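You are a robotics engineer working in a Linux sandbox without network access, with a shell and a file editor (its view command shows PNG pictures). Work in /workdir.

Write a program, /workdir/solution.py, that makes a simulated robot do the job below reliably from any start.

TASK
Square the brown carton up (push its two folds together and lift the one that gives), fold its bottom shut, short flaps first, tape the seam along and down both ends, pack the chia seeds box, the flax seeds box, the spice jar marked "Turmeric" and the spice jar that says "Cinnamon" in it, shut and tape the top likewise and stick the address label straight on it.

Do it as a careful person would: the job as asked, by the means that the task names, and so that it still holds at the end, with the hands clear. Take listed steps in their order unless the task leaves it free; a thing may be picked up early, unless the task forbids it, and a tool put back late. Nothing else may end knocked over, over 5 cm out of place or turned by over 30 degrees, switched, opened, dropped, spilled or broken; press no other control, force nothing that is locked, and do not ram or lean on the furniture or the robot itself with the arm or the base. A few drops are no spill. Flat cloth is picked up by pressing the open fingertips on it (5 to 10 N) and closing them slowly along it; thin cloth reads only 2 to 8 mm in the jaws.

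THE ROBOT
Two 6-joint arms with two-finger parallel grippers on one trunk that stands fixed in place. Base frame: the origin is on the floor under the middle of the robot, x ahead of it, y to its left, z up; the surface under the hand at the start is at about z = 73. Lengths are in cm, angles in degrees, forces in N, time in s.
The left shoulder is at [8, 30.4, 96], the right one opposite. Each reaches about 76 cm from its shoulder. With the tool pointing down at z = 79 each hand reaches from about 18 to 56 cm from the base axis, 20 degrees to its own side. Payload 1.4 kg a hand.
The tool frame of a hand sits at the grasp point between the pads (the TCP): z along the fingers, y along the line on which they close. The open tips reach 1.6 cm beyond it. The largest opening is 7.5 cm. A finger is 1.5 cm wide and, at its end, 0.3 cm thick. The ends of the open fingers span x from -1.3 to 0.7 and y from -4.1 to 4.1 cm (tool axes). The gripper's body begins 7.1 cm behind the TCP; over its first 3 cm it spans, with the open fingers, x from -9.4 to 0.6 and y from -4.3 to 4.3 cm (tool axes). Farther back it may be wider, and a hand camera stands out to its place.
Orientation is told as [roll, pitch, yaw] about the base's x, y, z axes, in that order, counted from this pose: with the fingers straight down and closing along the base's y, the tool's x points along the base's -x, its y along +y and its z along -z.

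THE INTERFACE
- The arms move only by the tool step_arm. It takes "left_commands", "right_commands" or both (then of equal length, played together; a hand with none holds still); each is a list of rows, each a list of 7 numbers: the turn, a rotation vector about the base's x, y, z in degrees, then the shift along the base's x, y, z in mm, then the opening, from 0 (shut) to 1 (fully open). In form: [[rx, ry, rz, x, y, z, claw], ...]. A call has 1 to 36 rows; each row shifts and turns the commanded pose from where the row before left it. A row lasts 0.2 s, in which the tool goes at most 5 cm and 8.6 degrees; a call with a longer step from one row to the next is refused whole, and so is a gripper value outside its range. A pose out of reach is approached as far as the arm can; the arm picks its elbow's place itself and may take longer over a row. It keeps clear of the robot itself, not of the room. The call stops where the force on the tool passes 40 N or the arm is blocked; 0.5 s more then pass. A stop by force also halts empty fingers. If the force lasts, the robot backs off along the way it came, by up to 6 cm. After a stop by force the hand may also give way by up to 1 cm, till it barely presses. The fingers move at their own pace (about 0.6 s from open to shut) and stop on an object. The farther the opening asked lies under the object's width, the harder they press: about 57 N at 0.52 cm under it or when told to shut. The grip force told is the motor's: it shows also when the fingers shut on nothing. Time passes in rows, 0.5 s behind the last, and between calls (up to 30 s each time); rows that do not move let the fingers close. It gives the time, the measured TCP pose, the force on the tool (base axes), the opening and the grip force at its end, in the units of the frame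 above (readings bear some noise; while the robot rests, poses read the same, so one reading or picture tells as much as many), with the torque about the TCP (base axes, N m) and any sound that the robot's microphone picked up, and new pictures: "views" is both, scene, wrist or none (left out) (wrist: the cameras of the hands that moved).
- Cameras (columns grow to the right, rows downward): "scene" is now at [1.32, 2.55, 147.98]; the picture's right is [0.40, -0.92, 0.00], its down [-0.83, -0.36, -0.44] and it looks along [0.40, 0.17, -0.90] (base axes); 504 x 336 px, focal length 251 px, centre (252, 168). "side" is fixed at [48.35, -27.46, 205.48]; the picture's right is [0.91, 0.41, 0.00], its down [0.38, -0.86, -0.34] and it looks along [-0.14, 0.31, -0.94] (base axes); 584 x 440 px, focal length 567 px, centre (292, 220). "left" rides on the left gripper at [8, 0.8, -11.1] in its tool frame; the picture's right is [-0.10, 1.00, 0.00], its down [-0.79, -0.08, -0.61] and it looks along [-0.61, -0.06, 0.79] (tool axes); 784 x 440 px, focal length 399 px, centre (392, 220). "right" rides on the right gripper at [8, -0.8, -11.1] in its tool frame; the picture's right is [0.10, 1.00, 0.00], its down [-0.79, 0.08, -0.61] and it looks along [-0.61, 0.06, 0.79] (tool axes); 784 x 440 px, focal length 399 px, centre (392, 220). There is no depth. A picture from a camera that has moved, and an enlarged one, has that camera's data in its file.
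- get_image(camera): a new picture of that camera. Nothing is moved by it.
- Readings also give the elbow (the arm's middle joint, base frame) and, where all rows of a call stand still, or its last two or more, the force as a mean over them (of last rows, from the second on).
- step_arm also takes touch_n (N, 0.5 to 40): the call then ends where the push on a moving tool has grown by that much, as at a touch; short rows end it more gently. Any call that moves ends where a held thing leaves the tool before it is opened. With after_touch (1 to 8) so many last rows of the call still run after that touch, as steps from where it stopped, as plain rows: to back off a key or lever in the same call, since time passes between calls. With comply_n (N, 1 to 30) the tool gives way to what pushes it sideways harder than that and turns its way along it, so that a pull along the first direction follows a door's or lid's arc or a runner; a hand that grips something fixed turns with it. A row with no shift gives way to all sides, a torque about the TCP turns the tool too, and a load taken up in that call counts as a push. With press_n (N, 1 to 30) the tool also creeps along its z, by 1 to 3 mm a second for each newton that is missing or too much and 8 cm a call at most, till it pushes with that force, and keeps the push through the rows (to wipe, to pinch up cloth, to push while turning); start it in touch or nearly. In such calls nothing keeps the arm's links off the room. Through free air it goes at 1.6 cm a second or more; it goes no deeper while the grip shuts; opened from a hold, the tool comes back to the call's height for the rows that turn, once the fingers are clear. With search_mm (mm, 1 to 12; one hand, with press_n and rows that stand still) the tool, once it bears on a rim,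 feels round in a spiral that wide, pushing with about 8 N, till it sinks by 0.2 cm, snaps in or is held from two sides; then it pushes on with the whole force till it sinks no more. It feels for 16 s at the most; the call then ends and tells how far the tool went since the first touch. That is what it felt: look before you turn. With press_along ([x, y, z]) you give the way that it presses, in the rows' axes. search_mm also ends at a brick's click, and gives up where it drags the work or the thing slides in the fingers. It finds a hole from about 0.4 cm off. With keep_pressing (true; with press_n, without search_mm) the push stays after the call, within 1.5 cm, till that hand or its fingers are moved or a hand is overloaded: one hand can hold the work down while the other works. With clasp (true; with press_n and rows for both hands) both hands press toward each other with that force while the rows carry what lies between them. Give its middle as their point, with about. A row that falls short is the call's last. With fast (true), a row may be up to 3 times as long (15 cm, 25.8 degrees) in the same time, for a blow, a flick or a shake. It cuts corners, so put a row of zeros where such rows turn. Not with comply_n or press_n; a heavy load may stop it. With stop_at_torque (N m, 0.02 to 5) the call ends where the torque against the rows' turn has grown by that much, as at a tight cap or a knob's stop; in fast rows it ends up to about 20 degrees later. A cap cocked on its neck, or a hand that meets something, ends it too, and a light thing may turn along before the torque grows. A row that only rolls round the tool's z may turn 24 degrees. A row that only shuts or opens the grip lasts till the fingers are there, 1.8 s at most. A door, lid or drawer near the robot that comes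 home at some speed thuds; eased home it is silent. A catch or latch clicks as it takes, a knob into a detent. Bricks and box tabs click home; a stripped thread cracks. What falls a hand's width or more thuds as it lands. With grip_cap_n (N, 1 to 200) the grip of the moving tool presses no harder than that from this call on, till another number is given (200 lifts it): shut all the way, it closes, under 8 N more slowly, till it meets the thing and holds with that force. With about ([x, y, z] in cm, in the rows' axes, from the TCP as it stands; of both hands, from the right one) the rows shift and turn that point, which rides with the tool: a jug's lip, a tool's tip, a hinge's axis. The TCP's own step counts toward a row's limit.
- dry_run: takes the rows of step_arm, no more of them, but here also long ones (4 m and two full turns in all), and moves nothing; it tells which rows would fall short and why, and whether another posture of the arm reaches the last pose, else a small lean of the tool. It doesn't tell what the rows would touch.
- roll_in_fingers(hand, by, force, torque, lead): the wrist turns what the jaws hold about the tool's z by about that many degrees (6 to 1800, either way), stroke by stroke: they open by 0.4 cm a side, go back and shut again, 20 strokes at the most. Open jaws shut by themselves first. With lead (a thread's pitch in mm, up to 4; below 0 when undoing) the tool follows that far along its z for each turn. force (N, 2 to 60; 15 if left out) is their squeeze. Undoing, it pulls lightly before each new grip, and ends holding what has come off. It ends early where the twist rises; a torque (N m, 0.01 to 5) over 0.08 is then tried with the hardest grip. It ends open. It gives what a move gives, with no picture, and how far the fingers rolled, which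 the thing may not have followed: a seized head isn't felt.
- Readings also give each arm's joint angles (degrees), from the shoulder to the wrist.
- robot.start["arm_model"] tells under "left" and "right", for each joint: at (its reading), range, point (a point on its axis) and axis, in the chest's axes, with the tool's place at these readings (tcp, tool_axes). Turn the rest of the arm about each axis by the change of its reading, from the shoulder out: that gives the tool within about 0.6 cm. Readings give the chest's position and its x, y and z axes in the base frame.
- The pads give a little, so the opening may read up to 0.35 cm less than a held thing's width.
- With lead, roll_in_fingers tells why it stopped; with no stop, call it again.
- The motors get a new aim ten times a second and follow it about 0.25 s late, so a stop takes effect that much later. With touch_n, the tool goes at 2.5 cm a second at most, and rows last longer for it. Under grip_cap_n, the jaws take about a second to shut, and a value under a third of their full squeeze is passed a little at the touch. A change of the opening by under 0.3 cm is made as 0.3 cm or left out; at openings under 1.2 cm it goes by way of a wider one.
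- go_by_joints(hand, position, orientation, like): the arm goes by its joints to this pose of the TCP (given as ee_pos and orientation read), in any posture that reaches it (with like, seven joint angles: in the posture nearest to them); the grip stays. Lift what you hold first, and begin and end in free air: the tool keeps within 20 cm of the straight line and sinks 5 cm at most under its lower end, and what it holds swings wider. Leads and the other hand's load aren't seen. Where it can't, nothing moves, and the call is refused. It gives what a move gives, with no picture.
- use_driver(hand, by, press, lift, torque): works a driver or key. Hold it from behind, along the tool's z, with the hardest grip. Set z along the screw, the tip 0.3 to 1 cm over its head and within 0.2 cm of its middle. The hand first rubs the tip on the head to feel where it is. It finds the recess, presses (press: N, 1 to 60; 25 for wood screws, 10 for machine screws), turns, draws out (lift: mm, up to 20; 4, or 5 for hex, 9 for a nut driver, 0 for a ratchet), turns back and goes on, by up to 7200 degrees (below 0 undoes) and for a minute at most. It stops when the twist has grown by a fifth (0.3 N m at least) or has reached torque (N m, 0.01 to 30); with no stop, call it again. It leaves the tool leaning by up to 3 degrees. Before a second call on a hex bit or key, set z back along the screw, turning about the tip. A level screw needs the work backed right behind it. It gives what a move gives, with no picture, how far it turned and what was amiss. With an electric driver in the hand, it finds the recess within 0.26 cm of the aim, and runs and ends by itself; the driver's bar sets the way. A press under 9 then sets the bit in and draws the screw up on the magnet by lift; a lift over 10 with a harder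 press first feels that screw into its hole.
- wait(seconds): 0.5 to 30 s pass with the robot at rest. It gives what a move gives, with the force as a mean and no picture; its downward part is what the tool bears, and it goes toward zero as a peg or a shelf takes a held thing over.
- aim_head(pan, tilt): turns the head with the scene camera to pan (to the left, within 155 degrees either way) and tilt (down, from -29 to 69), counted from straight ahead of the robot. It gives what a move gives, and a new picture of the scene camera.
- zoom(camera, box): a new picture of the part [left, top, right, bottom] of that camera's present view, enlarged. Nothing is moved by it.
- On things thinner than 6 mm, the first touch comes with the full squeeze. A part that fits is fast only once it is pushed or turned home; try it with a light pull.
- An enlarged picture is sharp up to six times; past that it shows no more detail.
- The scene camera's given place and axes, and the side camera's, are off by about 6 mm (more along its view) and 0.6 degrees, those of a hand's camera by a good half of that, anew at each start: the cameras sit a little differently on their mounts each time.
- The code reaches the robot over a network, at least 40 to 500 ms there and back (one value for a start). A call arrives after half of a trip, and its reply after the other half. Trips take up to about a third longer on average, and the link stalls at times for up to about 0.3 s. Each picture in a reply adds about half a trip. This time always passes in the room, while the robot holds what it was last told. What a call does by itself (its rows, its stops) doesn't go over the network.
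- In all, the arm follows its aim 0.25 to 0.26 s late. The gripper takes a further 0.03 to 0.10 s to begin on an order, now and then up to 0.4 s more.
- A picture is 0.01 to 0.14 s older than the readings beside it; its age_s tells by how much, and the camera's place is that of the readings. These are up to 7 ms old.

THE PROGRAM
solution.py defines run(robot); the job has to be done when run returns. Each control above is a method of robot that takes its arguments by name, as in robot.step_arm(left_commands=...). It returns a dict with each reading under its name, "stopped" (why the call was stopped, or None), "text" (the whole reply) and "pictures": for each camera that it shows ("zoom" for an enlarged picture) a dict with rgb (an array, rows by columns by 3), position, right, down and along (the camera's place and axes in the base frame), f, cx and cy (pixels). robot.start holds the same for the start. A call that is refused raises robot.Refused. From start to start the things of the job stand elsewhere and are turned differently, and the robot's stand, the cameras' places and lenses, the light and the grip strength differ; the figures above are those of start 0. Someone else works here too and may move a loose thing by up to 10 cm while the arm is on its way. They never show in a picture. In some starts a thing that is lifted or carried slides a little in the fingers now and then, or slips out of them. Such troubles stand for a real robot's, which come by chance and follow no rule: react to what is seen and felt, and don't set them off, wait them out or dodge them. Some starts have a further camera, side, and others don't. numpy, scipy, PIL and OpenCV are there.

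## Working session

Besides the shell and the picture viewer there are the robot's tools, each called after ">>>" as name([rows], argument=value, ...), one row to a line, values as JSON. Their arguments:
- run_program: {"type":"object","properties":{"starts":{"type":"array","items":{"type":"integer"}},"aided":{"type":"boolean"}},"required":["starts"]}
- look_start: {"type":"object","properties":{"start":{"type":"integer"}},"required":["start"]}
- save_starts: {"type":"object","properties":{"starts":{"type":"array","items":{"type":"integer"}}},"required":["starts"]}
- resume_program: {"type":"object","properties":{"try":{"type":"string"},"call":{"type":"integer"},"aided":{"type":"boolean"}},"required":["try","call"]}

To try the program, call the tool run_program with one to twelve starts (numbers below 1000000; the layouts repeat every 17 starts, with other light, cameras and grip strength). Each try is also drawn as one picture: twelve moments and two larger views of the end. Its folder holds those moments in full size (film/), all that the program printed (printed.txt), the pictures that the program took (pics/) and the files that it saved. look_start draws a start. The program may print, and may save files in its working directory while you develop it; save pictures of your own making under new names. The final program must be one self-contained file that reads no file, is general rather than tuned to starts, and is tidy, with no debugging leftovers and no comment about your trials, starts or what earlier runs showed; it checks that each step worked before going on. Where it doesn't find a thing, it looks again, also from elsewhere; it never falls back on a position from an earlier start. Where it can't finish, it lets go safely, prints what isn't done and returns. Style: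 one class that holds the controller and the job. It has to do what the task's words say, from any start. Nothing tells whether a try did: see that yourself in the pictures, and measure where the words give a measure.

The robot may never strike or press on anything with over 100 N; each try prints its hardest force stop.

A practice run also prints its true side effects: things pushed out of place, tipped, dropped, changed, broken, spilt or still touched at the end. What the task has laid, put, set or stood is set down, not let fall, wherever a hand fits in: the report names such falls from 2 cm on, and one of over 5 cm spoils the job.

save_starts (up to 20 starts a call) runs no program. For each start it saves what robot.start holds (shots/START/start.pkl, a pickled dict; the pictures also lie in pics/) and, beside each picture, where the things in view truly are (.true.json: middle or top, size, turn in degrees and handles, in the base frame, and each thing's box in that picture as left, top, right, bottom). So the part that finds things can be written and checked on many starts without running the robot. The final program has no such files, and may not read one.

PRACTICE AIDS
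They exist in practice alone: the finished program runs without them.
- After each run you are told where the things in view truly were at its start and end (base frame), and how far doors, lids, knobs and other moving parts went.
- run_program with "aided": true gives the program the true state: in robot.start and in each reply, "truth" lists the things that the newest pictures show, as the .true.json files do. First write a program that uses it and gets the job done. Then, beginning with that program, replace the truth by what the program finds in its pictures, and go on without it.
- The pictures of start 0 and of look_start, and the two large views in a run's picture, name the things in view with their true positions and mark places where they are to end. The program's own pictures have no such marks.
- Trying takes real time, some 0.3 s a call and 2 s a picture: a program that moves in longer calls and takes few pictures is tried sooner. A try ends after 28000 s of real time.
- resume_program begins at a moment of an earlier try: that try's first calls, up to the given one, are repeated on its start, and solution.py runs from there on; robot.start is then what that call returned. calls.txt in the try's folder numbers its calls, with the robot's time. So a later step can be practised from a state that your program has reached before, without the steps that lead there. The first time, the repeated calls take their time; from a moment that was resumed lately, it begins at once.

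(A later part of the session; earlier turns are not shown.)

```bash
cd /workdir && cat > /tmp/t5.py <<'E'
from S import *
R={}
for d in glob.glob('shots/*')+glob.glob('runs/07[09]_start*'):
    s=int(d.split('/')[-1].split('start')[-1])
    R[s]=[round(float((np.array(Image.open(f'{d}/pics/000_{c}.png').convert('RGB')).max(-1)>250).mean()),2) if os.path.exists(f'{d}/pics/000_{c}.png') else None for c in ('scene','left','right','side')]+[int(np.array(Image.open(f'{d}/pics/000_scene.png').convert('RGB')).mean())]
print(len(R)); print(sorted(R.items(),key=lambda r:-r[1][0])[:12]); print(sorted(R.items(),key=lambda r:r[1][4])[:5])
E
./py /tmp/t5.py
```

```text
81
[(35, [0.54, 0.06, 0.02, 0.0, 202]), (126, [0.11, 0.0, 0.01, 0.01, 149]), (32, [0.1, 0.0, 0.0, 0.02, 146]), (121, [0.08, 0.01, 0.0, 0.01, 131]), (116, [0.08, 0.0, 0.01, 0.05, 144]), (15, [0.08, 0.0, 0.03, 0.0, 151]), (114, [0.07, 0.01, 0.01, 0.09, 140]), (135, [0.07, 0.0, 0.0, 0.07, 127]), (131, [0.06, 0.0, 0.0, 0.01, 138]), (113, [0.06, 0.0, 0.01, 0.0, 141]), (11, [0.06, 0.0, 0.0, 0.02, 127]), (1, [0.06, 0.01, 0.02, 0.0, 138])]
[(5, [0.0, 0.0, 0.0, 0.0, 95]), (38, [0.0, 0.0, 0.0, 0.0, 98]), (4, [0.0, 0.01, 0.0, 0.05, 100]), (3, [0.0, 0.0, 0.0, 0.0, 101]), (2, [0.0, 0.0, 0.0, 0.0, 106])]
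```

```bash
cd /workdir && cat > /tmp/t6.py <<'E'
from S import *
def last(run,pat='*'): 
    f=sorted(glob.glob(f'runs/{run}/st_{pat}'))[-1]; return bot(run,int(os.path.basename(f)[3:7]))
b=last('079_start49'); print('home',b.gun_home,'now',b.things['tape gun'],'tray',b.solids['trays'][1][0][:2,3],yaw_of(b.solids['trays'][1][0]))
for side in (1,-1): print(side,b.gun_ways([b.things['tape gun']],side)[1].round(2), b.gun_ways([b.gun_home],side)[1].round(2))
for dx,dy in [(0,0),(-3,0),(-3,3),(-6,0),(-6,3)]:
    pl=[b.gun_home*(1,1,0)+(dx,dy,yaw) for yaw in range(0,70,10)]
    print(dx,dy,b.gun_ways(pl,1)[1].max(1).round(1),b.gun_ways(pl,-1)[1].max(1).round(1))
for s in range(17):
    T=truth(s); g=[v for k,v in T.items() if 'tape gun' in k]; t=[v for k,v in T.items() if 'parcel' in k]
    print(s,g and (g[0][0].get('centre'),g[0][0].get('yaw')),end='; ')
E
./py /tmp/t6.py; grep -n "def gun_grip" -A22 src/b_models.py
```

```text
home [ 54.07 -56.4    1.69] now [ 57.66 -58.54  27.69] tray [ 54.32 -57.15] 91.7404509483858
1 [[-1.39]] [[-2.44]]
-1 [[ -2.83  -0.79  -5.19  -8.07 -10.04]] [[ 1.    1.    1.   -2.46 -5.64]]
0 0 [-2.7 -1.2  0.3  1.  -1.3 -4.4 -7.5] [ 1.   1.   1.   1.  -1.2 -4.6 -5.7]
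-3 0 [-2.4 -0.9  0.6  1.   0.7 -2.4 -5.4] [ 1.   1.   1.   1.   0.6 -2.5 -3. ]
-3 3 [-2.8 -1.2  0.2  1.   1.  -0.7 -3.3] [ 1.   1.   1.   1.   1.  -0.8 -1.7]
-6 0 [-2.  -0.5  1.   1.   1.  -0.9 -3.5] [ 1.   1.   1.   1.   1.  -0.9 -0.8]
-6 3 [-2.4 -0.9  0.6  1.   1.   1.  -1.2] [1.  1.  1.  1.  1.  1.  0.6]
0 []; 1 []; 2 []; 3 []; 4 []; 5 []; 6 []; 7 []; 8 []; 9 []; 10 []; 11 []; 12 []; 13 []; 14 []; 15 []; 16 []; 187:def gun_grip(camera_side, lean, place):
188-    """A hand's pose in the gun's frame as it holds the handle, with its camera towards the nose (1) or away (-1)."""
189-    along = np.multiply.outer(sin(lean), X) - np.multiply.outer(cos(lean), Z)
190-    return tool(along, camera_side * X, np.multiply.outer(place, X) + (0, -2, -.2) + TIP * along)
191-
192-
193-def gun_load(grip):
194-    """What a hand has to know of the gun that it holds: its pose, weight, centre and balls that fill it."""
195-    balls = np.array([(*ROLL + 2.9 * np.array([cos(a), sin(a), 0]), 3.1) for a in range(0, 360, 60)]
196-                     + [(x, -2, 0, 1.6) for x in (-14, -11, -8, -5, -2)]
197-                     + [(x, y, z, 1.2) for x, y in (ROLLER[:2], (11.5, -4), (14, -2.5), (11.5, -1)) for z in (-1.7, 1.7)])
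198-    frame = np.linalg.inv(grip)
199-    return {'name': 'tape gun', 'frame': frame, 'weight': GUN_WEIGHT, 'centre': apply(frame, X),
200-            'balls': np.column_stack([apply(frame, balls[:, :3]), balls[:, 3]])}
201-
202-
203-def lying_gun_model(values):
204-    return gun_model(standing(*values, GUN_LEVEL))
205-
206-
207-# For each thing: the level of its top, the top's tones against the tray's, its model and the turns to try.
208-THINGS = {
209-    'label': (TRAY_FLOOR + FEEDER_HEIGHT, (.2, .12, -.02), feeder_model, range(0, 360, 15)),
```

```bash
cd /workdir && ./lg 079_start48 "12fold" 9 250; cat > /tmp/t7.py <<'E'
from S import *
def last(run,pat='*'): 
    f=sorted(glob.glob(f'runs/{run}/st_{pat}'))[-1]; return bot(run,int(os.path.basename(f)[3:7]))
b=last('079_start48'); print([(t[0][:2,3].round(),round(yaw_of(t[0]))) for t in b.solids['trays']], b.table_edge, b.free_place(*TAPING_PLACE), b.errors['left'].round(1))
b.aim['right']=(standing(20,-55,-60,100)@pose(DOWN),np.zeros(6))
for x,y,yaw in [(44.4,-20,-48),(45,-17.5,-48),(47,-20,-48),(49,-20,-48),(44.4,-20,-56),(44.4,-20,-40),(47,-22,-48)]:
    b.carton=dict(b.carton,frame=standing(x,y,yaw,78.2),upper=np.array([0,92,0,92.]))
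    o=[]
    for wall in (FAR,NEAR):
        states = [dict(state, upper=np.maximum(state['upper'], (-90, 105, -90, 105))) for state in b.with_flaps(np.r_[np.linspace(0, 75, 6), 60, 45], wall)]
        ways, rating, along, depth, lean = b.flap_grips('left', wall, states, 3.2, brush=.3)
        ok=(abs(along) > 5) & (along * lean < 0); k=np.argmax(np.where(ok,rating,-9))
        a=b.solve('left',ways[k])[0]
        o+=[(rating>-.15).sum(),(rating[ok]>-.15).sum(),round(rating[k],2),lean[k],b.clearance('left',a,b.solids['robot'],other=()).min().round(1),'|']
    print(x,y,yaw,*o)
E
./py /tmp/t7.py
```

```text
[408] 12foldshortopflap t=1106 real=1403 cpu=95
 m q=1.15 at [ 44.4 -20 78.2] yaw -50.2 skew 90 up [-1 58 -1 63] [421] C=[49.0, -15.5, 78.0] yaw -50.0 tilt 90 rightT=59
xxxxx[429] in ['shut_long_flaps', 'fold_long_flap', 'turn_flap', 'best', 'best']
 TROUBLE found no way to fold a flap
 SEARCH q=1.18 at [ 44.5 -20 78.2] yaw -49.8 skew 90 up [-3 59 1 62] [445] C=[49.0, -15.5, 78.0] yaw -50.0 tilt 90 rightT=59
xxxxx[452] in ['shut_long_flaps', 'fold_long_flap', 'turn_flap', 'best', 'best']
 TROUBLE found no way to fold a flap
 SEARCH q=1.17 at [ 44.5 -20 78.2] yaw -49.8 skew 90 up [-1 59 1 62] [468] C=[49.0, -15.5, 78.0] yaw -50.0 tilt 90 rightT=59
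xxxxx[475] in ['shut_long_flaps', 'fold_long_flap', 'turn_flap', 'best', 'best']
[(array([46.,  7.]), 83), (array([ 44., -63.]), 91)] 23.0 [ 44.5 -19.  -48. ] [-0.7  0.6  0.   4.3 -0.6  1.6  0.  -0.1  0.1  0.3]
44.4 -20 -48 3 3 0.29 -75.0 0.5 | 6 6 0.27 75.0 3.1 |
45 -17.5 -48 3 3 0.29 -75.0 0.8 | 6 6 0.25 67.5 3.1 |
47 -20 -48 3 3 0.29 -75.0 2.6 | 6 6 0.38 75.0 5.7 |
49 -20 -48 3 3 0.29 -75.0 4.1 | 6 6 0.38 75.0 7.7 |
44.4 -20 -56 3 3 0.29 -75.0 1.8 | 6 6 0.38 75.0 5.3 |
44.4 -20 -40 1 1 -0.02 -75.0 0.2 | 6 6 0.25 67.5 0.6 |
47 -22 -48 3 3 0.29 -75.0 2.6 | 6 6 0.38 75.0 5.7 |
```

```bash
cd /workdir && cat > /tmp/t8.py <<'E'
from S import *
def last(run,pat='*'): 
    f=sorted(glob.glob(f'runs/{run}/st_{pat}'))[-1]; return bot(run,int(os.path.basename(f)[3:7]))
b=last('079_start46','*13fold*'); b.errors={h:np.zeros(10) for h in SIDE}; b.base_error={h:np.eye(4) for h in SIDE}
b.load['right']=gun_load(gun_grip(1,20.,-5.8)); b.solids['tape gun']=[]
class Done(Exception): pass
def probe(f):
    def choose(what,hand,c,obs,cost=0,ways_of=None,**o):
        r=b.rate(hand,c,obs,**o); raise Done(f'{r.max():.2f}/{(r>.2).sum()}')
    b.choose=choose
    try: f()
    except Done as e: return str(e)
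end, on, low = ROLLER_END, ROLLER_RADIUS, -4.5
up = [(end + 5.5, -3, 5, 0, 0),(end + 2, low, 5, 0, 0), (end, low, 5, 0, 0), (end, low, 5, -5, 0), (end, -.4, 5, -5, 0)]
over = [(end + .7, 2, 5, 0, 0), (end - 3, on, 5, 0, -6), (1, on, 0, 0, -6)]
along = [(-4, on, -20, 0, -6), (-7, on, -45, 0, -6), (-8.3, on, -58, 0, -5)]
down = [(-8.5, 1.3, -58, 0, 0), (-end - .5, 1.3, -58, 0, 0), (-end - .6, -1.2, -58, 0, 0),(-end, -1.2, -58, 0, 0), (-end, -1.2, -58, 5, 0), (-end, low, -58, 5, 0)]
cut = [(-end, low, tilt, 5, 0) for tilt in (-38, -31, -24, -17)]
away = [(-end - 3, low + 1, -38, 0, 0), (-end - 3, 4, -38, 0, 0)]
for x,y,yaw in [(45,-17.5,-48),(47,-17.5,-48),(49,-17.5,-48),(47,-20,-48),(47,-15,-48),(47,-17.5,-54),(47,-17.5,-42),(47,-22,-48)]:
    b.carton=dict(b.carton,frame=standing(x,y,yaw,78.2),upper=np.array([42,92,42,92.]))
    h=probe(lambda:b.hold_long_flaps(b.gun_sweep(b.roller_way(up[1:] + over))))
    b.carton['upper']=np.full(4,90.)
    e=probe(lambda:b.hold_edge(b.roller_way(over[-1:] + along + down + cut[:2] + away)))
    W=np.array([f for f,_ in b.roller_way(up+over+along+down+cut[:2]+away)]); a,m=b.solve('right',W)
    print(x,y,yaw,'hold',h,'edge',e,'margin',m.min().round(),m.argmin(),a[m.argmin()].round(),'body',b.clearance('right',a,b.solids['robot'],other=()).min().round(1), 'j3min',a[:,2].min().round())
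E
./py /tmp/t8.py
```

```text
45 -17.5 -48 hold 1.00/3 edge 1.00/15 margin 26.0 17 [ 64.  -8. 149. -33. 123. -29.] body 0.5 j3min 88.0
47 -17.5 -48 hold 1.00/3 edge 1.00/8 margin 27.0 17 [ 60.  -6. 148. -34. 120. -31.] body 2.4 j3min 81.0
49 -17.5 -48 hold 1.00/3 edge 0.84/7 margin 28.0 0 [-15.  37.  74.  14.  36. -24.] body 4.3 j3min 74.0
47 -20 -48 hold 1.00/3 edge 1.00/7 margin 23.0 16 [ 73.  14. 152. -60. 137. -48.] body 2.4 j3min 77.0
47 -15 -48 hold 1.00/3 edge 1.00/9 margin 30.0 0 [-13.  30.  85.   8.  38. -22.] body 2.4 j3min 85.0
47 -17.5 -54 hold 1.00/3 edge 0.69/2 margin 28.0 13 [ 74.  16. 134. -43. 144. -45.] body 3.3 j3min 91.0
47 -17.5 -42 hold 1.00/3 edge 1.00/20 margin 19.0 16 [ 76.  12. 156. -63. 134. -49.] body 1.4 j3min 70.0
47 -22 -48 hold 1.00/2 edge 1.00/8 margin 18.0 16 [ 72.  11. 157. -62. 136. -49.] body 2.4 j3min 74.0
```

```bash
cd /workdir && cat > /tmp/e.py <<'E'
from tools.ed import sub
# flutes
s=open('src/b_vision.py').read()
i=s.index('def flute_angle'); j=s.index('def shrunk')
s=s[:i]+'''def flute_angle(picture, carton, wall):
    """The angle of an upper long flap at which the flutes of its cut edge show; None if they show at none."""
    angles, places = np.arange(-50., 71), np.arange(-8.5, 8.5, .13)
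    pixels = project(picture, apply(flap_frame(carton, wall, angles), np.outer(places, X) + (0, -BOARD / 2, FLAP)))
    changes = np.diff(tones(sample(picture['rgb'], pixels))[..., 0]).clip(-.3, .3)
    free = sample(uncovered(picture), pixels)[:, 1:]
    clearness = abs(changes * free @ np.exp(2j * np.pi * places[1:] / FLUTE)) / (free.sum(1) + 15)
    return angles[clearness.argmax()] if clearness.max() > .025 else None


'''+s[j:]
open('src/b_vision.py','w').write(s)
sub('b_models.py',"LENGTH, WIDTH, HEIGHT, BOARD, FLAP = 18., 13., 9.6, .35, 6.5","LENGTH, WIDTH, HEIGHT, BOARD, FLAP, FLUTE = 18., 13., 9.6, .35, 6.5, .772")
sub('b_models.py','''def resting(carton''','''def uppermost(carton):
    """The long wall of a lying carton that faces up."""
    return FAR if carton['frame'][2, 1] > 0 else NEAR


def resting(carton''')
sub('b_models.py','''    uppers = carton['upper'], (0,''','''    if carton.get('taped'):
        return [carton]
    uppers = carton['upper'], (0,''')
sub('f_survey.py','''        spread = np.r_[.8, .8, 3, skew, np.broadcast_to(flaps, 4)] + .01
        values, _ = fit_best([picture], model, guesses, spread, keep=2)
        for wall in () if lying(carton) else (NEAR, FAR):
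            angle = flute_angle(picture, changed(values), wall)
            if angle is not None:
                values[4 + wall], spread[4 + wall] = angle - carton['upper'][wall], .01
        values, quality = fit_model([picture], model, values, spread / 8, (.08,))
        return quality + overlap(picture, model(values)[1]), changed(values)
''','''        spread = np.r_[.8, .8, 3, skew, np.broadcast_to(0 if carton.get('taped') else flaps, 4)] + .01
        values, _ = fit_best([picture], model, guesses, spread, keep=2)
        doubt = 0
        for wall in () if carton.get('taped') else (uppermost(carton),) if lying(carton) else (NEAR, FAR):
            angle = flute_angle(picture, changed(values), wall)
            if angle is not None:
                values[4 + wall], spread[4 + wall] = angle - carton['upper'][wall], .01
            elif not lying(carton) and changed(values)['upper'][wall] < 65:
                doubt += .08
        values, quality = fit_model([picture], model, values, spread / 8, (.08,))
        return quality + overlap(picture, model(values)[1]) - doubt, changed(values)
''')
sub('f_survey.py','''        bare = (abs(paleness[:, abs(points[0, :, 1] + 18) < 12] - .1) < .4).mean(1) > .6
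        self.table_edge = points[np.flatnonzero(~bare[:50]).max(initial=0) + 1, 0, 0]
''','''        wooden = cv2.morphologyEx((abs(paleness) < .35).astype(np.uint8), cv2.MORPH_OPEN, np.ones((3, 3)))
        self.table_edge = np.median(points[wooden.argmax(0), 0, 0][abs(points[0, :, 1] + 18) < 20])
''')
sub('j_tape.py',"        self.carton['upper'] = np.full(4, 90.)","        self.carton = dict(self.carton, upper=np.full(4, 90.), taped=True)")
sub('h_carry.py',"        wall = FAR if start[2, 1] > 0 else NEAR\n","        wall = uppermost(self.carton)\n")
E
PYTHONPATH=. python3 /tmp/e.py; grep -n "TAPING_PLACE =\|WORK_SPOT =" src/*.py; cat > /tmp/t9.py <<'E'
from S import *
import re
for run in sorted(os.path.basename(r) for r in glob.glob('runs/07[09]_start*')):
    b=Dev(Still(0)); N=sorted(int(os.path.basename(f)[:3]) for f in glob.glob(f'runs/{run}/pics/*_zoom.png'))
    st=glob.glob(f'runs/{run}/st_*00look*')
    o=bot(run,int(os.path.basename(st[0])[3:7])) if st else b
    p=mosaic(run,N[:6],o); b.take_tone_of_wood(p)
    try: b.find_furniture(p); print(run[-2:],o.table_edge,b.table_edge,end=' | ')
    except Trouble as e: print(run,e,b.table_edge)
# the taped cartons that were mistaken
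for run,call,N in [('079_start47',574,range(675,679)),('079_start38',502,None),('079_start37',473,None)]:
    from tools.data import samples
    for b,p,i in samples(run):
        if i['kind']=='SEARCH' and i['call']>call:
            b.look=lambda *a: p; b.park=lambda *a: None
            b.find_carton(dict(b.carton,upper=np.array([42,88,42,88.]))) if 0 else None
            b.note=lambda t,q,c: print(run,round(q,2),c['frame'][:3,3].round(1),c['upper'].round())
            b.find_carton(dict(b.carton,upper=np.array([42,88,42,88.]))); break
E
./py /tmp/t9.py 2>&1 | grep -v Warn
```

```text
src/b_models.py:224:WORK_SPOT = np.array([42, -18, TABLE])
  im*=min(1.6,235/np.percentile(im,99.5)); p=dict(T[0],rgb=im.clip(0,255).astype(np.uint8),cx=cx,cy=cy)
17 19.0 19.5 | 19 20.0 20.0 | 20 28.0 28.5 | 22 19.5 19.5 | 23 22.5 22.5 | 24 18.5 18.5 | 25 18.5 18.5 | 26 23.0 23.0 | 27 23.0 23.0 | 31 23.5 23.5 | 32 33.0 33.0 | 33 22.0 22.5 | 34 19.5 19.5 | 35 22.0 22.0 | 36 19.0 19.0 | 37 28.0 28.5 | 38 32.0 32.0 | 43 23.5 23.5 | 45 22.5 22.5 | 46 22.5 22.5 | 47 27.0 27.0 | 48 23.0 23.0 | 49 33.0 33.0 | 50 22.0 22.0 | 079_start47 1.16 [ 44.3 -18.1  78.2] [84. 90. 84. 91.]
079_start38 1.16 [ 45.5 -18.3  78.2] [84. 89. 83. 90.]
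079_start37 1.22 [ 55.6 -17.7  84.3] [83. 91. 70. 92.]
```

```bash
cd /workdir; grep -n "TAPING_PLACE" src/b_models.py; cat > /tmp/t10.py <<'E'
from S import *
def last(run,pat='*'): 
    f=sorted(glob.glob(f'runs/{run}/st_{pat}'))[-1]; return bot(run,int(os.path.basename(f)[3:7]))
b=last('079_start43'); b.errors={h:np.zeros(10) for h in SIDE}; b.base_error={h:np.eye(4) for h in SIDE}
for h in SIDE: b.aim[h]=(standing(20,55*SIDE[h],60*SIDE[h],100)@pose(DOWN),np.zeros(6))
class Done(Exception): pass
def probe(f,n):
    R=[]
    def best(what,r,cost=0,w=None):
        R.append(r.max())
        if len(R)==n: raise Done()
        return int(np.argmax(np.minimum(r,.3)*9+r-cost))
    b.best=best
    try: f()
    except Done: return '/'.join(f'{r:4.1f}' for r in R)
print('overbend skew 80 | 18 | stand_up; yaws -105 -90 -75')
for y in (-22,-10):
  for x in (41,44,47,50,52,54,57):
    o=[]
    for skew in (80,18):
        for yaw in (-105,-90,-75):
            b.carton=lying_carton(x,y,yaw,skew); o.append(probe(b.overbend,2))
        o.append('|')
    for yaw in (-110,-90,-70):
        b.carton=lying_carton(x,y,yaw,90); o.append(probe(lambda:b.stand_up(34.5,-11,-100),1))
    print(x,y,*o)
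E
./py /tmp/t10.py 2>&1 | grep -v Warn
```

```text
226:FOLDING_PLACE, TAPING_PLACE, PACKING_PLACE = (40, -16, -85), (45, -17.5, -48), (34.5, -11, -100)
overbend skew 80 | 18 | stand_up; yaws -105 -90 -75
41 -22 -1.0/ 1.0 -1.3/ 0.3 -1.3/ 1.0 | -1.0/ 1.0 -1.3/-0.0 -1.3/ 0.2 |  1.0 -0.5 -0.5
44 -22  0.9/ 1.0  0.0/ 1.0 -1.7/ 1.0 |  0.9/ 0.5  0.0/ 0.2 -1.7/ 0.2 |  0.9  0.2 -0.2
47 -22  1.0/ 1.0  1.0/ 1.0 -2.2/ 1.0 |  1.0/-0.0  1.0/ 0.2 -2.2/ 0.1 |  0.7  0.7  0.5
50 -22  1.0/ 1.0  1.0/ 1.0 -3.0/ 1.0 |  1.0/-0.0  1.0/ 0.2 -3.0/-0.0 |  1.0  0.7  1.0
52 -22  1.0/ 1.0  1.0/ 1.0 -3.6/ 1.0 |  1.0/-0.1  1.0/ 0.2 -3.6/-0.1 |  1.0  1.0  0.6
54 -22  1.0/ 1.0  1.0/ 0.8 -4.4/-0.6 |  1.0/ 0.0  1.0/ 0.2 -4.4/-2.0 |  1.0  1.0  0.3
57 -22  1.0/ 1.0  0.4/-1.1 -5.5/-3.4 |  1.0/ 0.5  0.4/-0.3 -5.5/-4.9 |  1.0  1.0  1.0
41 -10 -1.0/ 1.0 -1.4/ 1.0 -1.2/ 1.0 | -1.0/ 1.0 -1.4/ 1.0 -1.2/ 1.0 |  0.6 -0.5 -0.5
44 -10  0.4/ 1.0  0.0/ 1.0  0.3/ 1.0 |  0.4/ 1.0  0.0/ 1.0  0.3/ 1.0 |  1.0  0.2 -0.0
47 -10  1.0/ 1.0  1.0/ 1.0  1.0/ 1.0 |  1.0/ 1.0  1.0/ 1.0  1.0/ 1.0 |  0.7  0.7  0.5
50 -10  1.0/ 0.8  0.1/ 1.0  0.7/ 0.9 |  1.0/ 0.8  0.1/ 1.0  0.7/ 1.0 |  0.5  1.0  1.0
52 -10  1.0/ 1.0  0.6/ 1.0 -0.1/-0.2 |  1.0/ 1.0  0.6/ 1.0 -0.1/ 0.3 |  1.0  0.4  0.6
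54 -10  1.0/ 1.0  0.2/ 0.9 -0.1/-1.5 |  1.0/ 1.0  0.2/ 1.0 -0.1/-1.3 |  1.0  1.0  1.0
57 -10  1.0/ 0.6  0.7/-1.1 -0.1/-4.3 |  1.0/ 0.6  0.7/-0.8 -0.1/-4.2 |  1.0  1.0  1.0
```

```bash
cd /workdir && cat > /tmp/e.py <<'E'
from tools.ed import sub
sub('b_models.py','(45, -17.5, -48)','(47.5, -18, -47)')
sub('f_survey.py',"12 * (not lying(guess)))\n","12 * (guess['upper'] < 85) * (not lying(guess)))\n")
sub('f_survey.py',"""        fits = [self.fit_carton(picture, guess, .6, 2.5, 7 * (guess['lower'].min() < 80), 12""","""        fits = [self.fit_carton(picture, guess, .6, 2.5, 7 * (guess['lower'].min() < 80),
                                12""")
# ---- dragging any lying carton
s=open('src/g_open.py').read()
i=s.index('    def align_carton'); j=s.index('    def fold_tip')
s=s[:i]+'''    def align_carton(self):
        """Drags the lying carton to where the arms can work on it, with the flaps of its free end towards the robot."""
        flat, half = self.carton['skew'] < 9, (LENGTH + WIDTH * abs(cos(self.carton['skew']))) / 2
        u, v = grid(np.linspace(-1, 1, 11), np.linspace(-1, 1, 9))
        rim = np.column_stack([u * half, v * (HEIGHT / 2 + FLAP), 0 * u])[np.maximum(abs(u), abs(v)) == 1]
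        fingers = np.array([(half + 2, side * 4.2, 0) for side in (1, -1)])

        def awkwardness(places):
            x, y, yaw = places.T
            beyond = 2 * np.maximum(abs(x - 49) - 2.7, 0) + np.maximum(abs(wrap(yaw + 95)) - 10, 0) + np.maximum(abs(y + 17) - 15, 0)
            room = self.floor_room(places, np.vstack([rim, fingers]))
            return beyond + (abs(x - 49) / 2 + abs(y + 19) / 8 + abs(wrap(yaw + 93)) / 8 + np.interp(room, (-9, .2, 1.5), (30, 1, 0))
                             + 2 * np.maximum(self.table_edge + 12.8 - x, 0)) * (1 if flat else .1)

        places = np.column_stack(grid(np.arange(44, 55, 1.), np.arange(-32, -5, .5), np.arange(-101, -84, 4.)))
        goal = places[awkwardness(places).argmin()]
        for attempt in range(6):
            frame = self.carton['frame']
            here = np.r_[apply(frame, carton_middle(self.carton))[:2], goal[2] + wrap(yaw_of(frame) - goal[2])]
            if np.diff(awkwardness(np.array([goal, here]))) < 1.6 + .5 * attempt:
                return
            share = np.linspace(0, 1, 13)[:, None]
            bends = np.column_stack(grid(np.arange(-6, 7, 1.5), np.arange(-6, 7, 1.5), [-20, 0, 20]))[:, None]
            ways = here + (goal - here) * share + bends * np.sin(np.pi * share)**.5
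            room = np.minimum(self.floor_room(ways[:, 1:-1], rim), 1.5).mean(1)
            way = ways[np.argmax(room - np.linalg.norm(bends[:, 0] * (1, 1, .2), axis=1) / 40)]
            self.drag_carton(way[:max(2, np.cumprod(abs(way[:, 2] - here[2]) < 70).sum())])
            self.park()
            if flat:
                self.find_flat_carton(self.overview())
            else:
                self.check_carton(skew=8 * (self.carton['lower'].min() < 80))
        raise Trouble('could not lay the carton straight')

    def drag_carton(self, places):
        """Slides the lying carton's middle through places (x, y, yaw) under a fingertip of each hand."""
        skew = self.carton['skew']
        offset, spread, height, force = (0, 9.5, 0, 5) if skew < 9 else (WIDTH / 2 * cos(skew), 7, WIDTH * sin(skew), 3)
        places = np.concatenate([places[:1], places, places[-1:]])
        frames = standing(*places[:, :2].T, places[:, 2] - places[[0, -1], 2].mean(), TABLE + 2 * BOARD + height)
        roll, lean, slant = grid(np.arange(0, 360, 45), [15, 30], [0, .25, .5, .9])
        ways, other = {}, ()
        for hand, side in SIDE.items():
            tips = apply(standing(*places.T, TABLE + 2 * BOARD + height), (offset - side * spread) * X)
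            tips[[0, -1], 2] += 4
            grips = tool(np.column_stack([slant, -side * sin(lean), -cos(lean)]), X, np.zeros(3)) @ turn(Z, roll)
            ways[hand] = self.choose('drag the carton', hand, shift(tips) @ grips[:, None], self.obstacles(['carton', 'table']),
                                     (lean - 15) / 40 + slant, opening=0, other=other)
            other = self.along(hand, ways[hand], 0)
        for hand, way in ways.items():
            self.travel(hand, way[0], 0, hold=0)
        self.confirm_carton()
        pushes = {}
        for hand, way in ways.items():
            heading = np.gradient(way[1:-1, :3, 3], axis=0)
            heading /= np.linalg.norm(heading, axis=1, keepdims=True) + .1
            pushes[hand] = [way[1], pushing(way[1], -force * Z),
                            *(pushing(frame, force * (.3 * ahead - Z)) for frame, ahead in zip(way[2:-1], heading[1:])),
                            pushing(way[-2], -force * Z), way[-2], way[-1]]
        self.follow(pushes, step=1.3)
        change = places[-1] - places[0]
        self.carton = moved(self.carton, change * (1, 1, 0), change[2])

'''+s[j:]
open('/tmp/old_drag.txt','w').write(open('src/g_open.py').read()[i:j])
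open('/tmp/g_new.py','w').write(s)
E
PYTHONPATH=. python3 /tmp/e.py; grep -n "^def standing" -A8 src/a_geometry.py; grep -n "^def tool" -A10 src/a_geometry.py; grep -n "^def goods_load" -B1 -A12 src/b_models.py; cat dev/allm.py dev/mockmore.py | cut -c1-200
```

```text
86:def standing(x, y, yaw, z=TABLE):
87-    return shift(np.stack(np.broadcast_arrays(x, y, z), -1)) @ turn(Z, yaw)
88-
89-
90-def yaw_of(frame):
91-    return np.degrees(np.arctan2(frame[..., 1, 0], frame[..., 0, 0]))
92-
93-
94-def apply(frame, points):
108:def tool(along, camera_side, tip):
109-    """The pose of a hand whose fingers point along a direction and end at a point."""
110-    z = unit(along)
111-    y = unit(np.cross(z, camera_side))
112-    return pose(np.stack(np.broadcast_arrays(np.cross(y, z), y, z), -1), tip - TIP * z)
113-
114-
115-def pushing(frame, force, at=TIP * Z, torque=0):
116-    """A waypoint at which a hand exerts a force at a point of its own."""
117-    return frame, np.r_[force, np.cross(frame[:3, :3] @ at, force) + torque]
118-
150-
151:def goods_load(jar, grip):
152-    """What a hand has to know of a jar or packet that it holds."""
153-    if jar:
154-        balls = np.array([(0, 0, z, JAR_RADIUS) for z in (.8, 3, 5.2)])
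155-    else:
156-        balls = np.array([(2.1 * x, 1.1 * y, z, .8) for x in (1, -1) for y in (1, -1) for z in (.5, 3.7, 6.8)])
157-    frame = np.linalg.inv(grip)
158-    return {'frame': frame, 'weight': 1., 'centre': apply(frame, 3.5 * Z),
159-            'balls': np.column_stack([apply(frame, balls[:, :3]), balls[:, 3]])}
160-
161-
162-def feeder_model(values, floor=TRAY_FLOOR):
163-    """The label, whose free end points along x, and the feeder under it."""
def run(robot):
    b = Dev(robot); b.do_job()
def stand(s, x=39.5, y=-16, yaw=-90, upper=(0,0,0,0), lower=(0,0,0,0)):
    s.carton = dict(frame=standing(x, y, yaw, 84.3 if lower[0] < 45 else TABLE + HEIGHT/2 + BOARD), skew=90, upper=np.array(upper, float), lower=np.array(lower, float))
Mock.stand = stand
Mock.pin_strip = lambda s, e, o: (s.move('left', e), e)[1]
Mock.check_thing = lambda s, n, h: np.zeros(3)
Mock.measure_gun = lambda s: 1
def _grip(s, hand, opening, hold=3, **o):
    r = CartonPacker.grip(s, hand, opening, hold, **o)
    if opening == 0 and 'grip_cap_n' in o: s.reading[hand + '_gripper_width'] = {10: 3.5, 20: 3.85, 200: 2.1}.get(o['grip_cap_n'], .3)
    return r
Mock.grip = _grip
Mock.steer = lambda s, hand, frames, **o: (s.move(hand, *frames), np.eye(4))[1]
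M.Refused = type('Refused', (Exception,), {})
Mock.measure_label = lambda s, h: 1
Mock.find_stuck_label = lambda s, e: e
Mock.is_taped = lambda s: s.carton['upper'][[NEAR, FAR]].min() > 78
flute_angle = lambda *a: None
import S; S.flute_angle = flute_angle
Mock.take_tone_of_wood = lambda s, p: Dev.take_tone_of_wood(s, p) if p else None
def _sq(s): s.solids['unknown'] = []; Dev.square_up(s)
Mock.square_up = _sq
def _ins(s, step):
    step()
Mock.insist = _ins
Mock.confirm = Mock.confirm_carton = lambda s, *a: None
_rt = CartonPacker.roll_tape
Mock.roller_place = lambda s: apply(np.linalg.inv(carton_top(s.carton)) @ s.aim['right'][0] @ s.load['right']['frame'], ROLLER)
```

```bash
cd /workdir && cp /tmp/g_new.py src/g_open.py && cat > /tmp/e.py <<'E'
from tools.ed import sub
sub('g_open.py','''        frames = standing(*places[:, :2].T, places[:, 2] - places[[0, -1], 2].mean(), TABLE + 2 * BOARD + height)
''','''        middles = apply(standing(*places.T, TABLE + 2 * BOARD + height), offset * X)
        frames = shift(middles) @ turn(Z, places[:, 2] - (places[[0, -1], 2].mean() if skew < 9 else -90))
''')
sub('g_open.py',"            tips = apply(standing(*places.T, TABLE + 2 * BOARD + height), (offset - side * spread) * X)\n","            tips = apply(frames, spread * side * Y)\n")
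sub('g_open.py','''            if self.carton['skew'] < 9:
                self.align_carton()
                self.start_opening()
''','''            self.align_carton()
            if self.carton['skew'] < 9:
                self.start_opening()
''')
sub('g_open.py',"self.move('left', pin[-1], shift(slides[-1]) @ pin[0], step=1)","self.move('left', *pin[-2:], step=1)")
sub('g_open.py',"[spot + 3.5 * near + 2.5 * up, spot + up, *(spot + slides)], [40, 36, 32])","[above, spot + up, *(spot + slides), above + slides[-1]], [40, 36, 32])")
sub('g_open.py',"""        around = self.obstacles(['carton', 'table', 'trays'])
        ways, cost = self.pin_poses([above,""","""        above = spot + 3.5 * near + 2.5 * up
        around = self.obstacles(['carton', 'table', 'trays'])
        ways, cost = self.pin_poses([above,""")
sub('g_open.py',"""opening=FULL_OPENING, other=self.along('left', pin[-1], 0))""","""opening=FULL_OPENING, other=self.along('left', pin[-2], 0))""")
sub('m_job.py','''            before = self.carton
            self.stand_up(''','''            self.align_carton()
            before = self.carton
            self.stand_up(''')
# ---- tumble
s=open('src/h_carry.py').read()
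i=s.index('    def carry_carton'); j=s.index('    # ------------------------------------------------------------ holding the carton by a flap')
s=s[:i]+'''    def carry_carton(self, frames, axle):
        """Tilts the carton through poses with a fingertip on each end wall; axle is their middle in the carton's frame.

        The hands turn along for most of the way; for the rest the carton swings about the fingertips.
        """
        frames = np.concatenate([frames[:1], frames[:1], frames, frames[-1:], frames[-1:]])
        gaps = np.r_[3.5, 2.2, np.full(len(frames) - 4, .25), 2.2, 3.5]
        lifts = np.r_[4, np.zeros(len(frames) - 2), 4]
        panels = moving_panels([dict(self.carton, frame=frame) for frame in frames])
        obstacles = self.obstacles(['carton']) + list(panels.values())
        yaws = np.unwrap(yaw_of(frames), period=360)
        tilts = np.degrees(np.arccos(frames[:, 2, 2].clip(0, 1)))
        lean, swing, roll, lag, turned = grid([30, 42, 54, 66], [15, 35, 55, 75], np.arange(0, 360, 30), [0, .4], [90, 75, 60, 45])
        ways, other = {}, ()
        for hand, side in SIDE.items():
            points = axle - np.outer(side * (LENGTH / 2 + BOARD + gaps), X)
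            tips = (frames[:, :3, :3] @ points[..., None])[..., 0] + frames[:, :3, 3] + np.outer(lifts, Z)
            grips = tool(np.outer(side * sin(lean), X) - np.outer(cos(lean), Z), -Y, np.zeros(3)) @ turn(Z, roll)
            headings = turn(Z, yaws - np.outer(lag, yaws - yaws[-1])) @ turn(X, swing[:, None] - np.minimum(tilts, turned[:, None]))
            cost = abs(lean - 45) / 50 + abs(swing - 45) / 150 + lag / 2 + np.interp(turned, (45, 60, 90), (.8, .2, 0))
            ways[hand] = self.choose('take hold of the carton', hand, shift(tips) @ headings @ grips[:, None],
                                     obstacles, cost, opening=0, tips=6, other=other)
            self.note('axle', hand, *[(lean[k], swing[k], roll[k], lag[k], turned[k]) for k in np.flatnonzero(((shift(tips) @ headings @ grips[:, None]) == ways[hand]).all((1, 2, 3)))[:1].tolist()])
            other = self.along(hand, ways[hand], 0)
        for hand, way in ways.items():
            self.travel(hand, way[0], 0, hold=0)
        self.confirm_carton()
        pushes = {hand: [pushing(place, 6 * SIDE[hand] * frame[:3, 0]) for place, frame in zip(way[2:-2], frames[2:-2])]
                  for hand, way in ways.items()}
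        self.follow({hand: way[1:3] for hand, way in ways.items()}, step=.8)
        self.follow({hand: way[:1] for hand, way in pushes.items()}, hold=2)
        self.follow(pushes, step=1, hold=2)
        self.follow({hand: way[-3:] for hand, way in ways.items()}, step=1)

    def tumble_carton(self, x, y):
        """Tips the standing carton a quarter turn away from the robot and sets it down at a place."""
        start = self.carton['frame']
        level = turn(Z, wrap(-90 - yaw_of(start))) @ start
        tilts, lifts = [0, 12, 24, 36, 48, 60, 70, 80, 90], [.8, 1, 1, 1, 1, .6, 0, -.3, -.3]
        middles = np.interp(tilts, (0, 60, 90), (min(start[0, 3], x), x - 2.5, x))
        frames = [shift(lift * Z) @ resting(self.carton, turn(Y, tilt) @ level, middle, y)
                  for tilt, lift, middle in zip(tilts, lifts, middles)]
        self.carry_carton(np.array([start, shift(.8 * Z) @ start, *frames]), -2.5 * Y)
        self.carton = tipped(dict(self.carton, frame=level), x, y)

'''+s[j:]
open('src/h_carry.py','w').write(s)
sub('m_job.py',"self.tumble_carton((50, self.free_place(46, -16, -90)[1]))","self.tumble_carton(49.5, self.free_place(46, -16, -90)[1])")
# ---- gun
sub('j_gun.py','''    def lay_gun(self, place):
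        """Lays the held gun down at a place (x, y, yaw)."""''','''    def lay_gun(self, place):
        """Lays the held gun down at a place (x, y, yaw)."""''')
s=open('src/j_gun.py').read()
i=s.index('    def turn_gun_for_taping'); j=s.index('    def return_gun')
s=s[:i]+'''    def handy_gun_place(self):
        """A place on the gun's tray at which the wrist can take it with its camera either way, also if it is a little off."""
        x, y = self.solids['trays'][1][0][:2, 3]
        places = np.column_stack(grid(x + np.array([-5, -2.5, 0, 2.5]), y + np.array([-2, 0]), np.arange(0, 70, 5)))
        rating = np.min([self.gun_ways(places + error, side)[1].max(1) for side in (1, -1)
                         for error in ((1, -1, 3), (-1, 1, -3))], 0)
        return places[self.best('turn the tape gun', rating, np.linalg.norm((places - (x, y, 0)) * (.05, .05, .01), axis=1))]

    def fetch_gun(self):
        """Takes the gun for taping; as it first lies, it has to be turned on its tray for that."""
        self.look_for_gun()
        if self.gun_rest is None:
            self.gun_home, self.gun_rest = self.things['tape gun'], self.handy_gun_place()
        if self.gun_ways([self.things['tape gun']], 1)[1].max() < .3:
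            self.take_gun(-1)
            self.lay_gun(self.gun_rest)
            self.look_for_gun()
        self.take_gun(1)

'''+s[j:]
open('src/j_gun.py','w').write(s)
sub('c_control.py',"        self.gun_home = None\n","        self.gun_home = self.gun_rest = None\n")
sub('j_tape.py',"self.lay_gun(self.things['tape gun'])","self.lay_gun(self.gun_rest)")
sub('m_job.py',"self.lay_gun(self.things[name])","self.lay_gun(self.gun_rest)")
# ---- packing
sub('k_pack.py','''                self.packed[name], self.solids[name] = np.linalg.inv(self.carton['frame']) @ plan['lowered'][-1], []
                self.park(plan['hand'])
                self.check_carton(skew=0, flaps=3)
                return
''','''                self.packed[name], self.solids[name] = np.linalg.inv(self.carton['frame']) @ plan['lowered'][-1], []
                self.check_packed(name, plan['hand'])
                self.settle_packet(name, plan)
                return

    def check_packed(self, name, hand):
        """Takes the hand away and measures the carton and, if the head can see it, the thing just put in."""
        self.park(hand)
        self.check_carton(skew=0, flaps=3)
        if name not in JARS:
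            place = self.carton['frame'] @ self.packed[name]
            picture = dict(self.look(corners(goods_solid(False, place))), solids=carton_solids(self.carton))
            guesses = [(*apply(place, offset * X)[:2], yaw_of(place)) for offset in (-.8, 0, .8, 1.6)]
            values, quality = fit_best([picture], lambda v: packet_model(v, place[2, 3]), guesses, (.5, .5, 4), blurs=(.35, .18, .08))
            self.note('packed', apply(np.linalg.inv(self.carton['frame']), np.r_[values[:2], 0])[:2], values[2] - yaw_of(place), quality)
            if quality > .2:
                self.packed[name] = np.linalg.inv(self.carton['frame']) @ standing(*values, place[2, 3])

    def settle_packet(self, name, plan):
        """Slides a packet towards the far wall if it has come down so near that the jar in front of it would not fit."""
        hand, planned = plan['hand'], plan['lowered']
        for _ in range(2):
            short = PLACES[name][1] - self.packed[name][1, 3]
            if short < .4:
                return
            ahead = short * self.carton['frame'][:3, 1]
            moved_by = (self.carton['frame'] @ self.packed[name] - planned[-1])[:3, 3] * (1, 1, 0)
            way = shift(moved_by + .7 * ahead) @ planned @ plan['grip']
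            self.travel(hand, way[0], 5.4, hold=1)
            correction = self.steer(hand, way, step=1.2)
            self.grip(hand, 0, hold=7, grip_cap_n=10)
            pushed = shift(ahead + .1 * Z) @ way[-1] @ correction
            self.move(hand, pushing(pushed, ahead / short), step=.4, hold=3)
            self.move(hand, pushed, opening=self.width(hand) + 1, hold=3)
            self.move(hand, *way[-2::-1][:4], hold=0)
            self.packed[name] = shift(short * Y) @ self.packed[name]
            self.check_packed(name, hand)
''')
E
PYTHONPATH=. python3 /tmp/e.py; cat >> dev/mockmore.py <<'E'
Mock.check_packed = lambda s, n, h: (s.park(h), n == 'chia seeds box' and not hasattr(s, 'once') and (setattr(s, 'once', 1), s.packed.__setitem__(n, shift(-.9 * Y) @ s.packed[n])))
E
cat tools/mock3.py | cut -c1-220; (python3 tools/mock3.py dev/allm.py 0 1 2 3 4 5 6 > /tmp/m1.txt 2>&1 & python3 tools/mock3.py dev/allm.py 7 8 9 10 11 12 13 > /tmp/m2.txt 2>&1; wait); cut -c1-200 /tmp/m1.txt /tmp/m2.txt | head -50
```

```text
"""runs a dev function against a robot that only follows its commands; vision is replaced by the stored overview"""
import sys; sys.path.insert(0,'/workdir')
from S import *
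class M:
    def __init__(s,start):
        s.st=pickle.load(open(f'/workdir/shots/{start}/start.pkl','rb')); s.t=0
        s.P={h:(np.array(s.st[h+'_ee_pos']),Rotation.from_euler('xyz',s.st[h+'_orientation'],degrees=True).as_matrix()@DOWN) for h in SIDE}; s.w={'left':7.49,'right':7.49}; s.start=s.rep()
    def rep(s):
        p=s.st['pictures']; r={'stopped':None,'text':'','truth':[],'clock':s.t,'pictures':dict(p,zoom=p['scene'])}
        for h,(p,R) in s.P.items(): r.update({h+'_ee_pos':p,h+'_orientation':Rotation.from_matrix(R@DOWN).as_euler('xyz',degrees=True),h+'_contact_force':[0,0,0],h+'_ft_torque':[0,0,0],h+'_gripper_width':s.w[h]})
        return r
    def step_arm(s,**k):
        for h in s.P:
            rows=k.get(h+'_commands',[]); assert len(rows)<=36
            for r in rows:
                assert np.linalg.norm(r[:3])<8.6 and np.linalg.norm(r[3:6])<50
                p,R=s.P[h]; s.P[h]=(p+np.array(r[3:6])/10,Rotation.from_rotvec(r[:3],degrees=True).as_matrix()@R); s.w[h]=7.49*r[6]
        s.t+=.8+.2*max(len(k.get(h+'_commands',[])) for h in SIDE); return s.rep()
    def __getattr__(s,n): return lambda **k:s.rep()
class Mock(Dev):
    def __init__(s,start):
        super().__init__(M(start)); s.s=start
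        f=f'/tmp/mock{start}.pkl'
        if not os.path.exists(f):
            o=latest(start,'overview'); s.head=o; s.park(); s.take_tone_of_wood(o); s.find_furniture(o); super().find_flat_carton(o); super().find_gun(o)
            for n in THINGS: super().find_thing(n,o)
            del s.solids['unknown']; d={k:v for k,v in s.__dict__.items() if k in('solids','things','carton','wood','table_edge')}; d['head']=dict(o,rgb=o['rgb'][:9,:9],fields={}); pickle.dump(d,open(f,'wb'))
        else: s.park()
        s.__dict__.update(pickle.load(open(f,'rb')))
    def survey(s): pass
    def mark(s,tag): pass
    def mine(s,*a): pass
    def tell(s,*a,**k): pass
    def note(s,*a):
        if s.verbose: super().note(*a)
    def overview(s): return {}
    def take_flap(s,hand,way,gap): s.travel(hand,way[0],gap); s.move(hand,way[1]); s.grip(hand,.3)
    def snap(s,*a): pass
    def look(s,*a,**k): return {}
    def find_flat_carton(s,p): pass
    def find_gun(s,p): pass
    def find_thing(s,*a): pass
    def check_carton(s,*a,**k): s.park()
    def feel_for_strip(s,e,o): s.move('left',e); return e
if os.path.exists('/workdir/dev/mockmore.py'): exec(open('/workdir/dev/mockmore.py').read())
if __name__=='__main__':
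    src=open(sys.argv[1]).read().replace('Dev(robot)','robot').replace('b.verbose = True','b.verbose = VERB'); VERB=len(sys.argv)==3; exec(src)
    for st in map(int,sys.argv[2:]):
        b=Mock(st); t=time.time()
        try: run(b); print(st,'mock ok t=%.0f cpu=%.0f'%(b.robot.t,time.time()-t))
        except Trouble as e: print(st,'TROUBLE',e,[f.name for f in traceback.extract_tb(sys.exc_info()[2])[2:]])
The carton is packed, taped and labelled.
0 mock ok t=1205 cpu=22
The carton is packed, taped and labelled.
1 mock ok t=1183 cpu=20
The carton is packed, taped and labelled.
2 mock ok t=1160 cpu=19
The carton is packed, taped and labelled.
3 mock ok t=1196 cpu=20
The carton is packed, taped and labelled.
4 mock ok t=1199 cpu=19
The carton is packed, taped and labelled.
5 mock ok t=1177 cpu=21
The carton is packed, taped and labelled.
6 mock ok t=1207 cpu=17
The carton is packed, taped and labelled.
7 mock ok t=1162 cpu=21
The carton is packed, taped and labelled.
8 mock ok t=1150 cpu=20
The carton is packed, taped and labelled.
9 mock ok t=1168 cpu=18
The carton is packed, taped and labelled.
10 mock ok t=1161 cpu=22
The carton is packed, taped and labelled.
11 mock ok t=1150 cpu=18
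The carton is packed, taped and labelled.
12 mock ok t=1188 cpu=17
The carton is packed, taped and labelled.
13 mock ok t=1194 cpu=20
```

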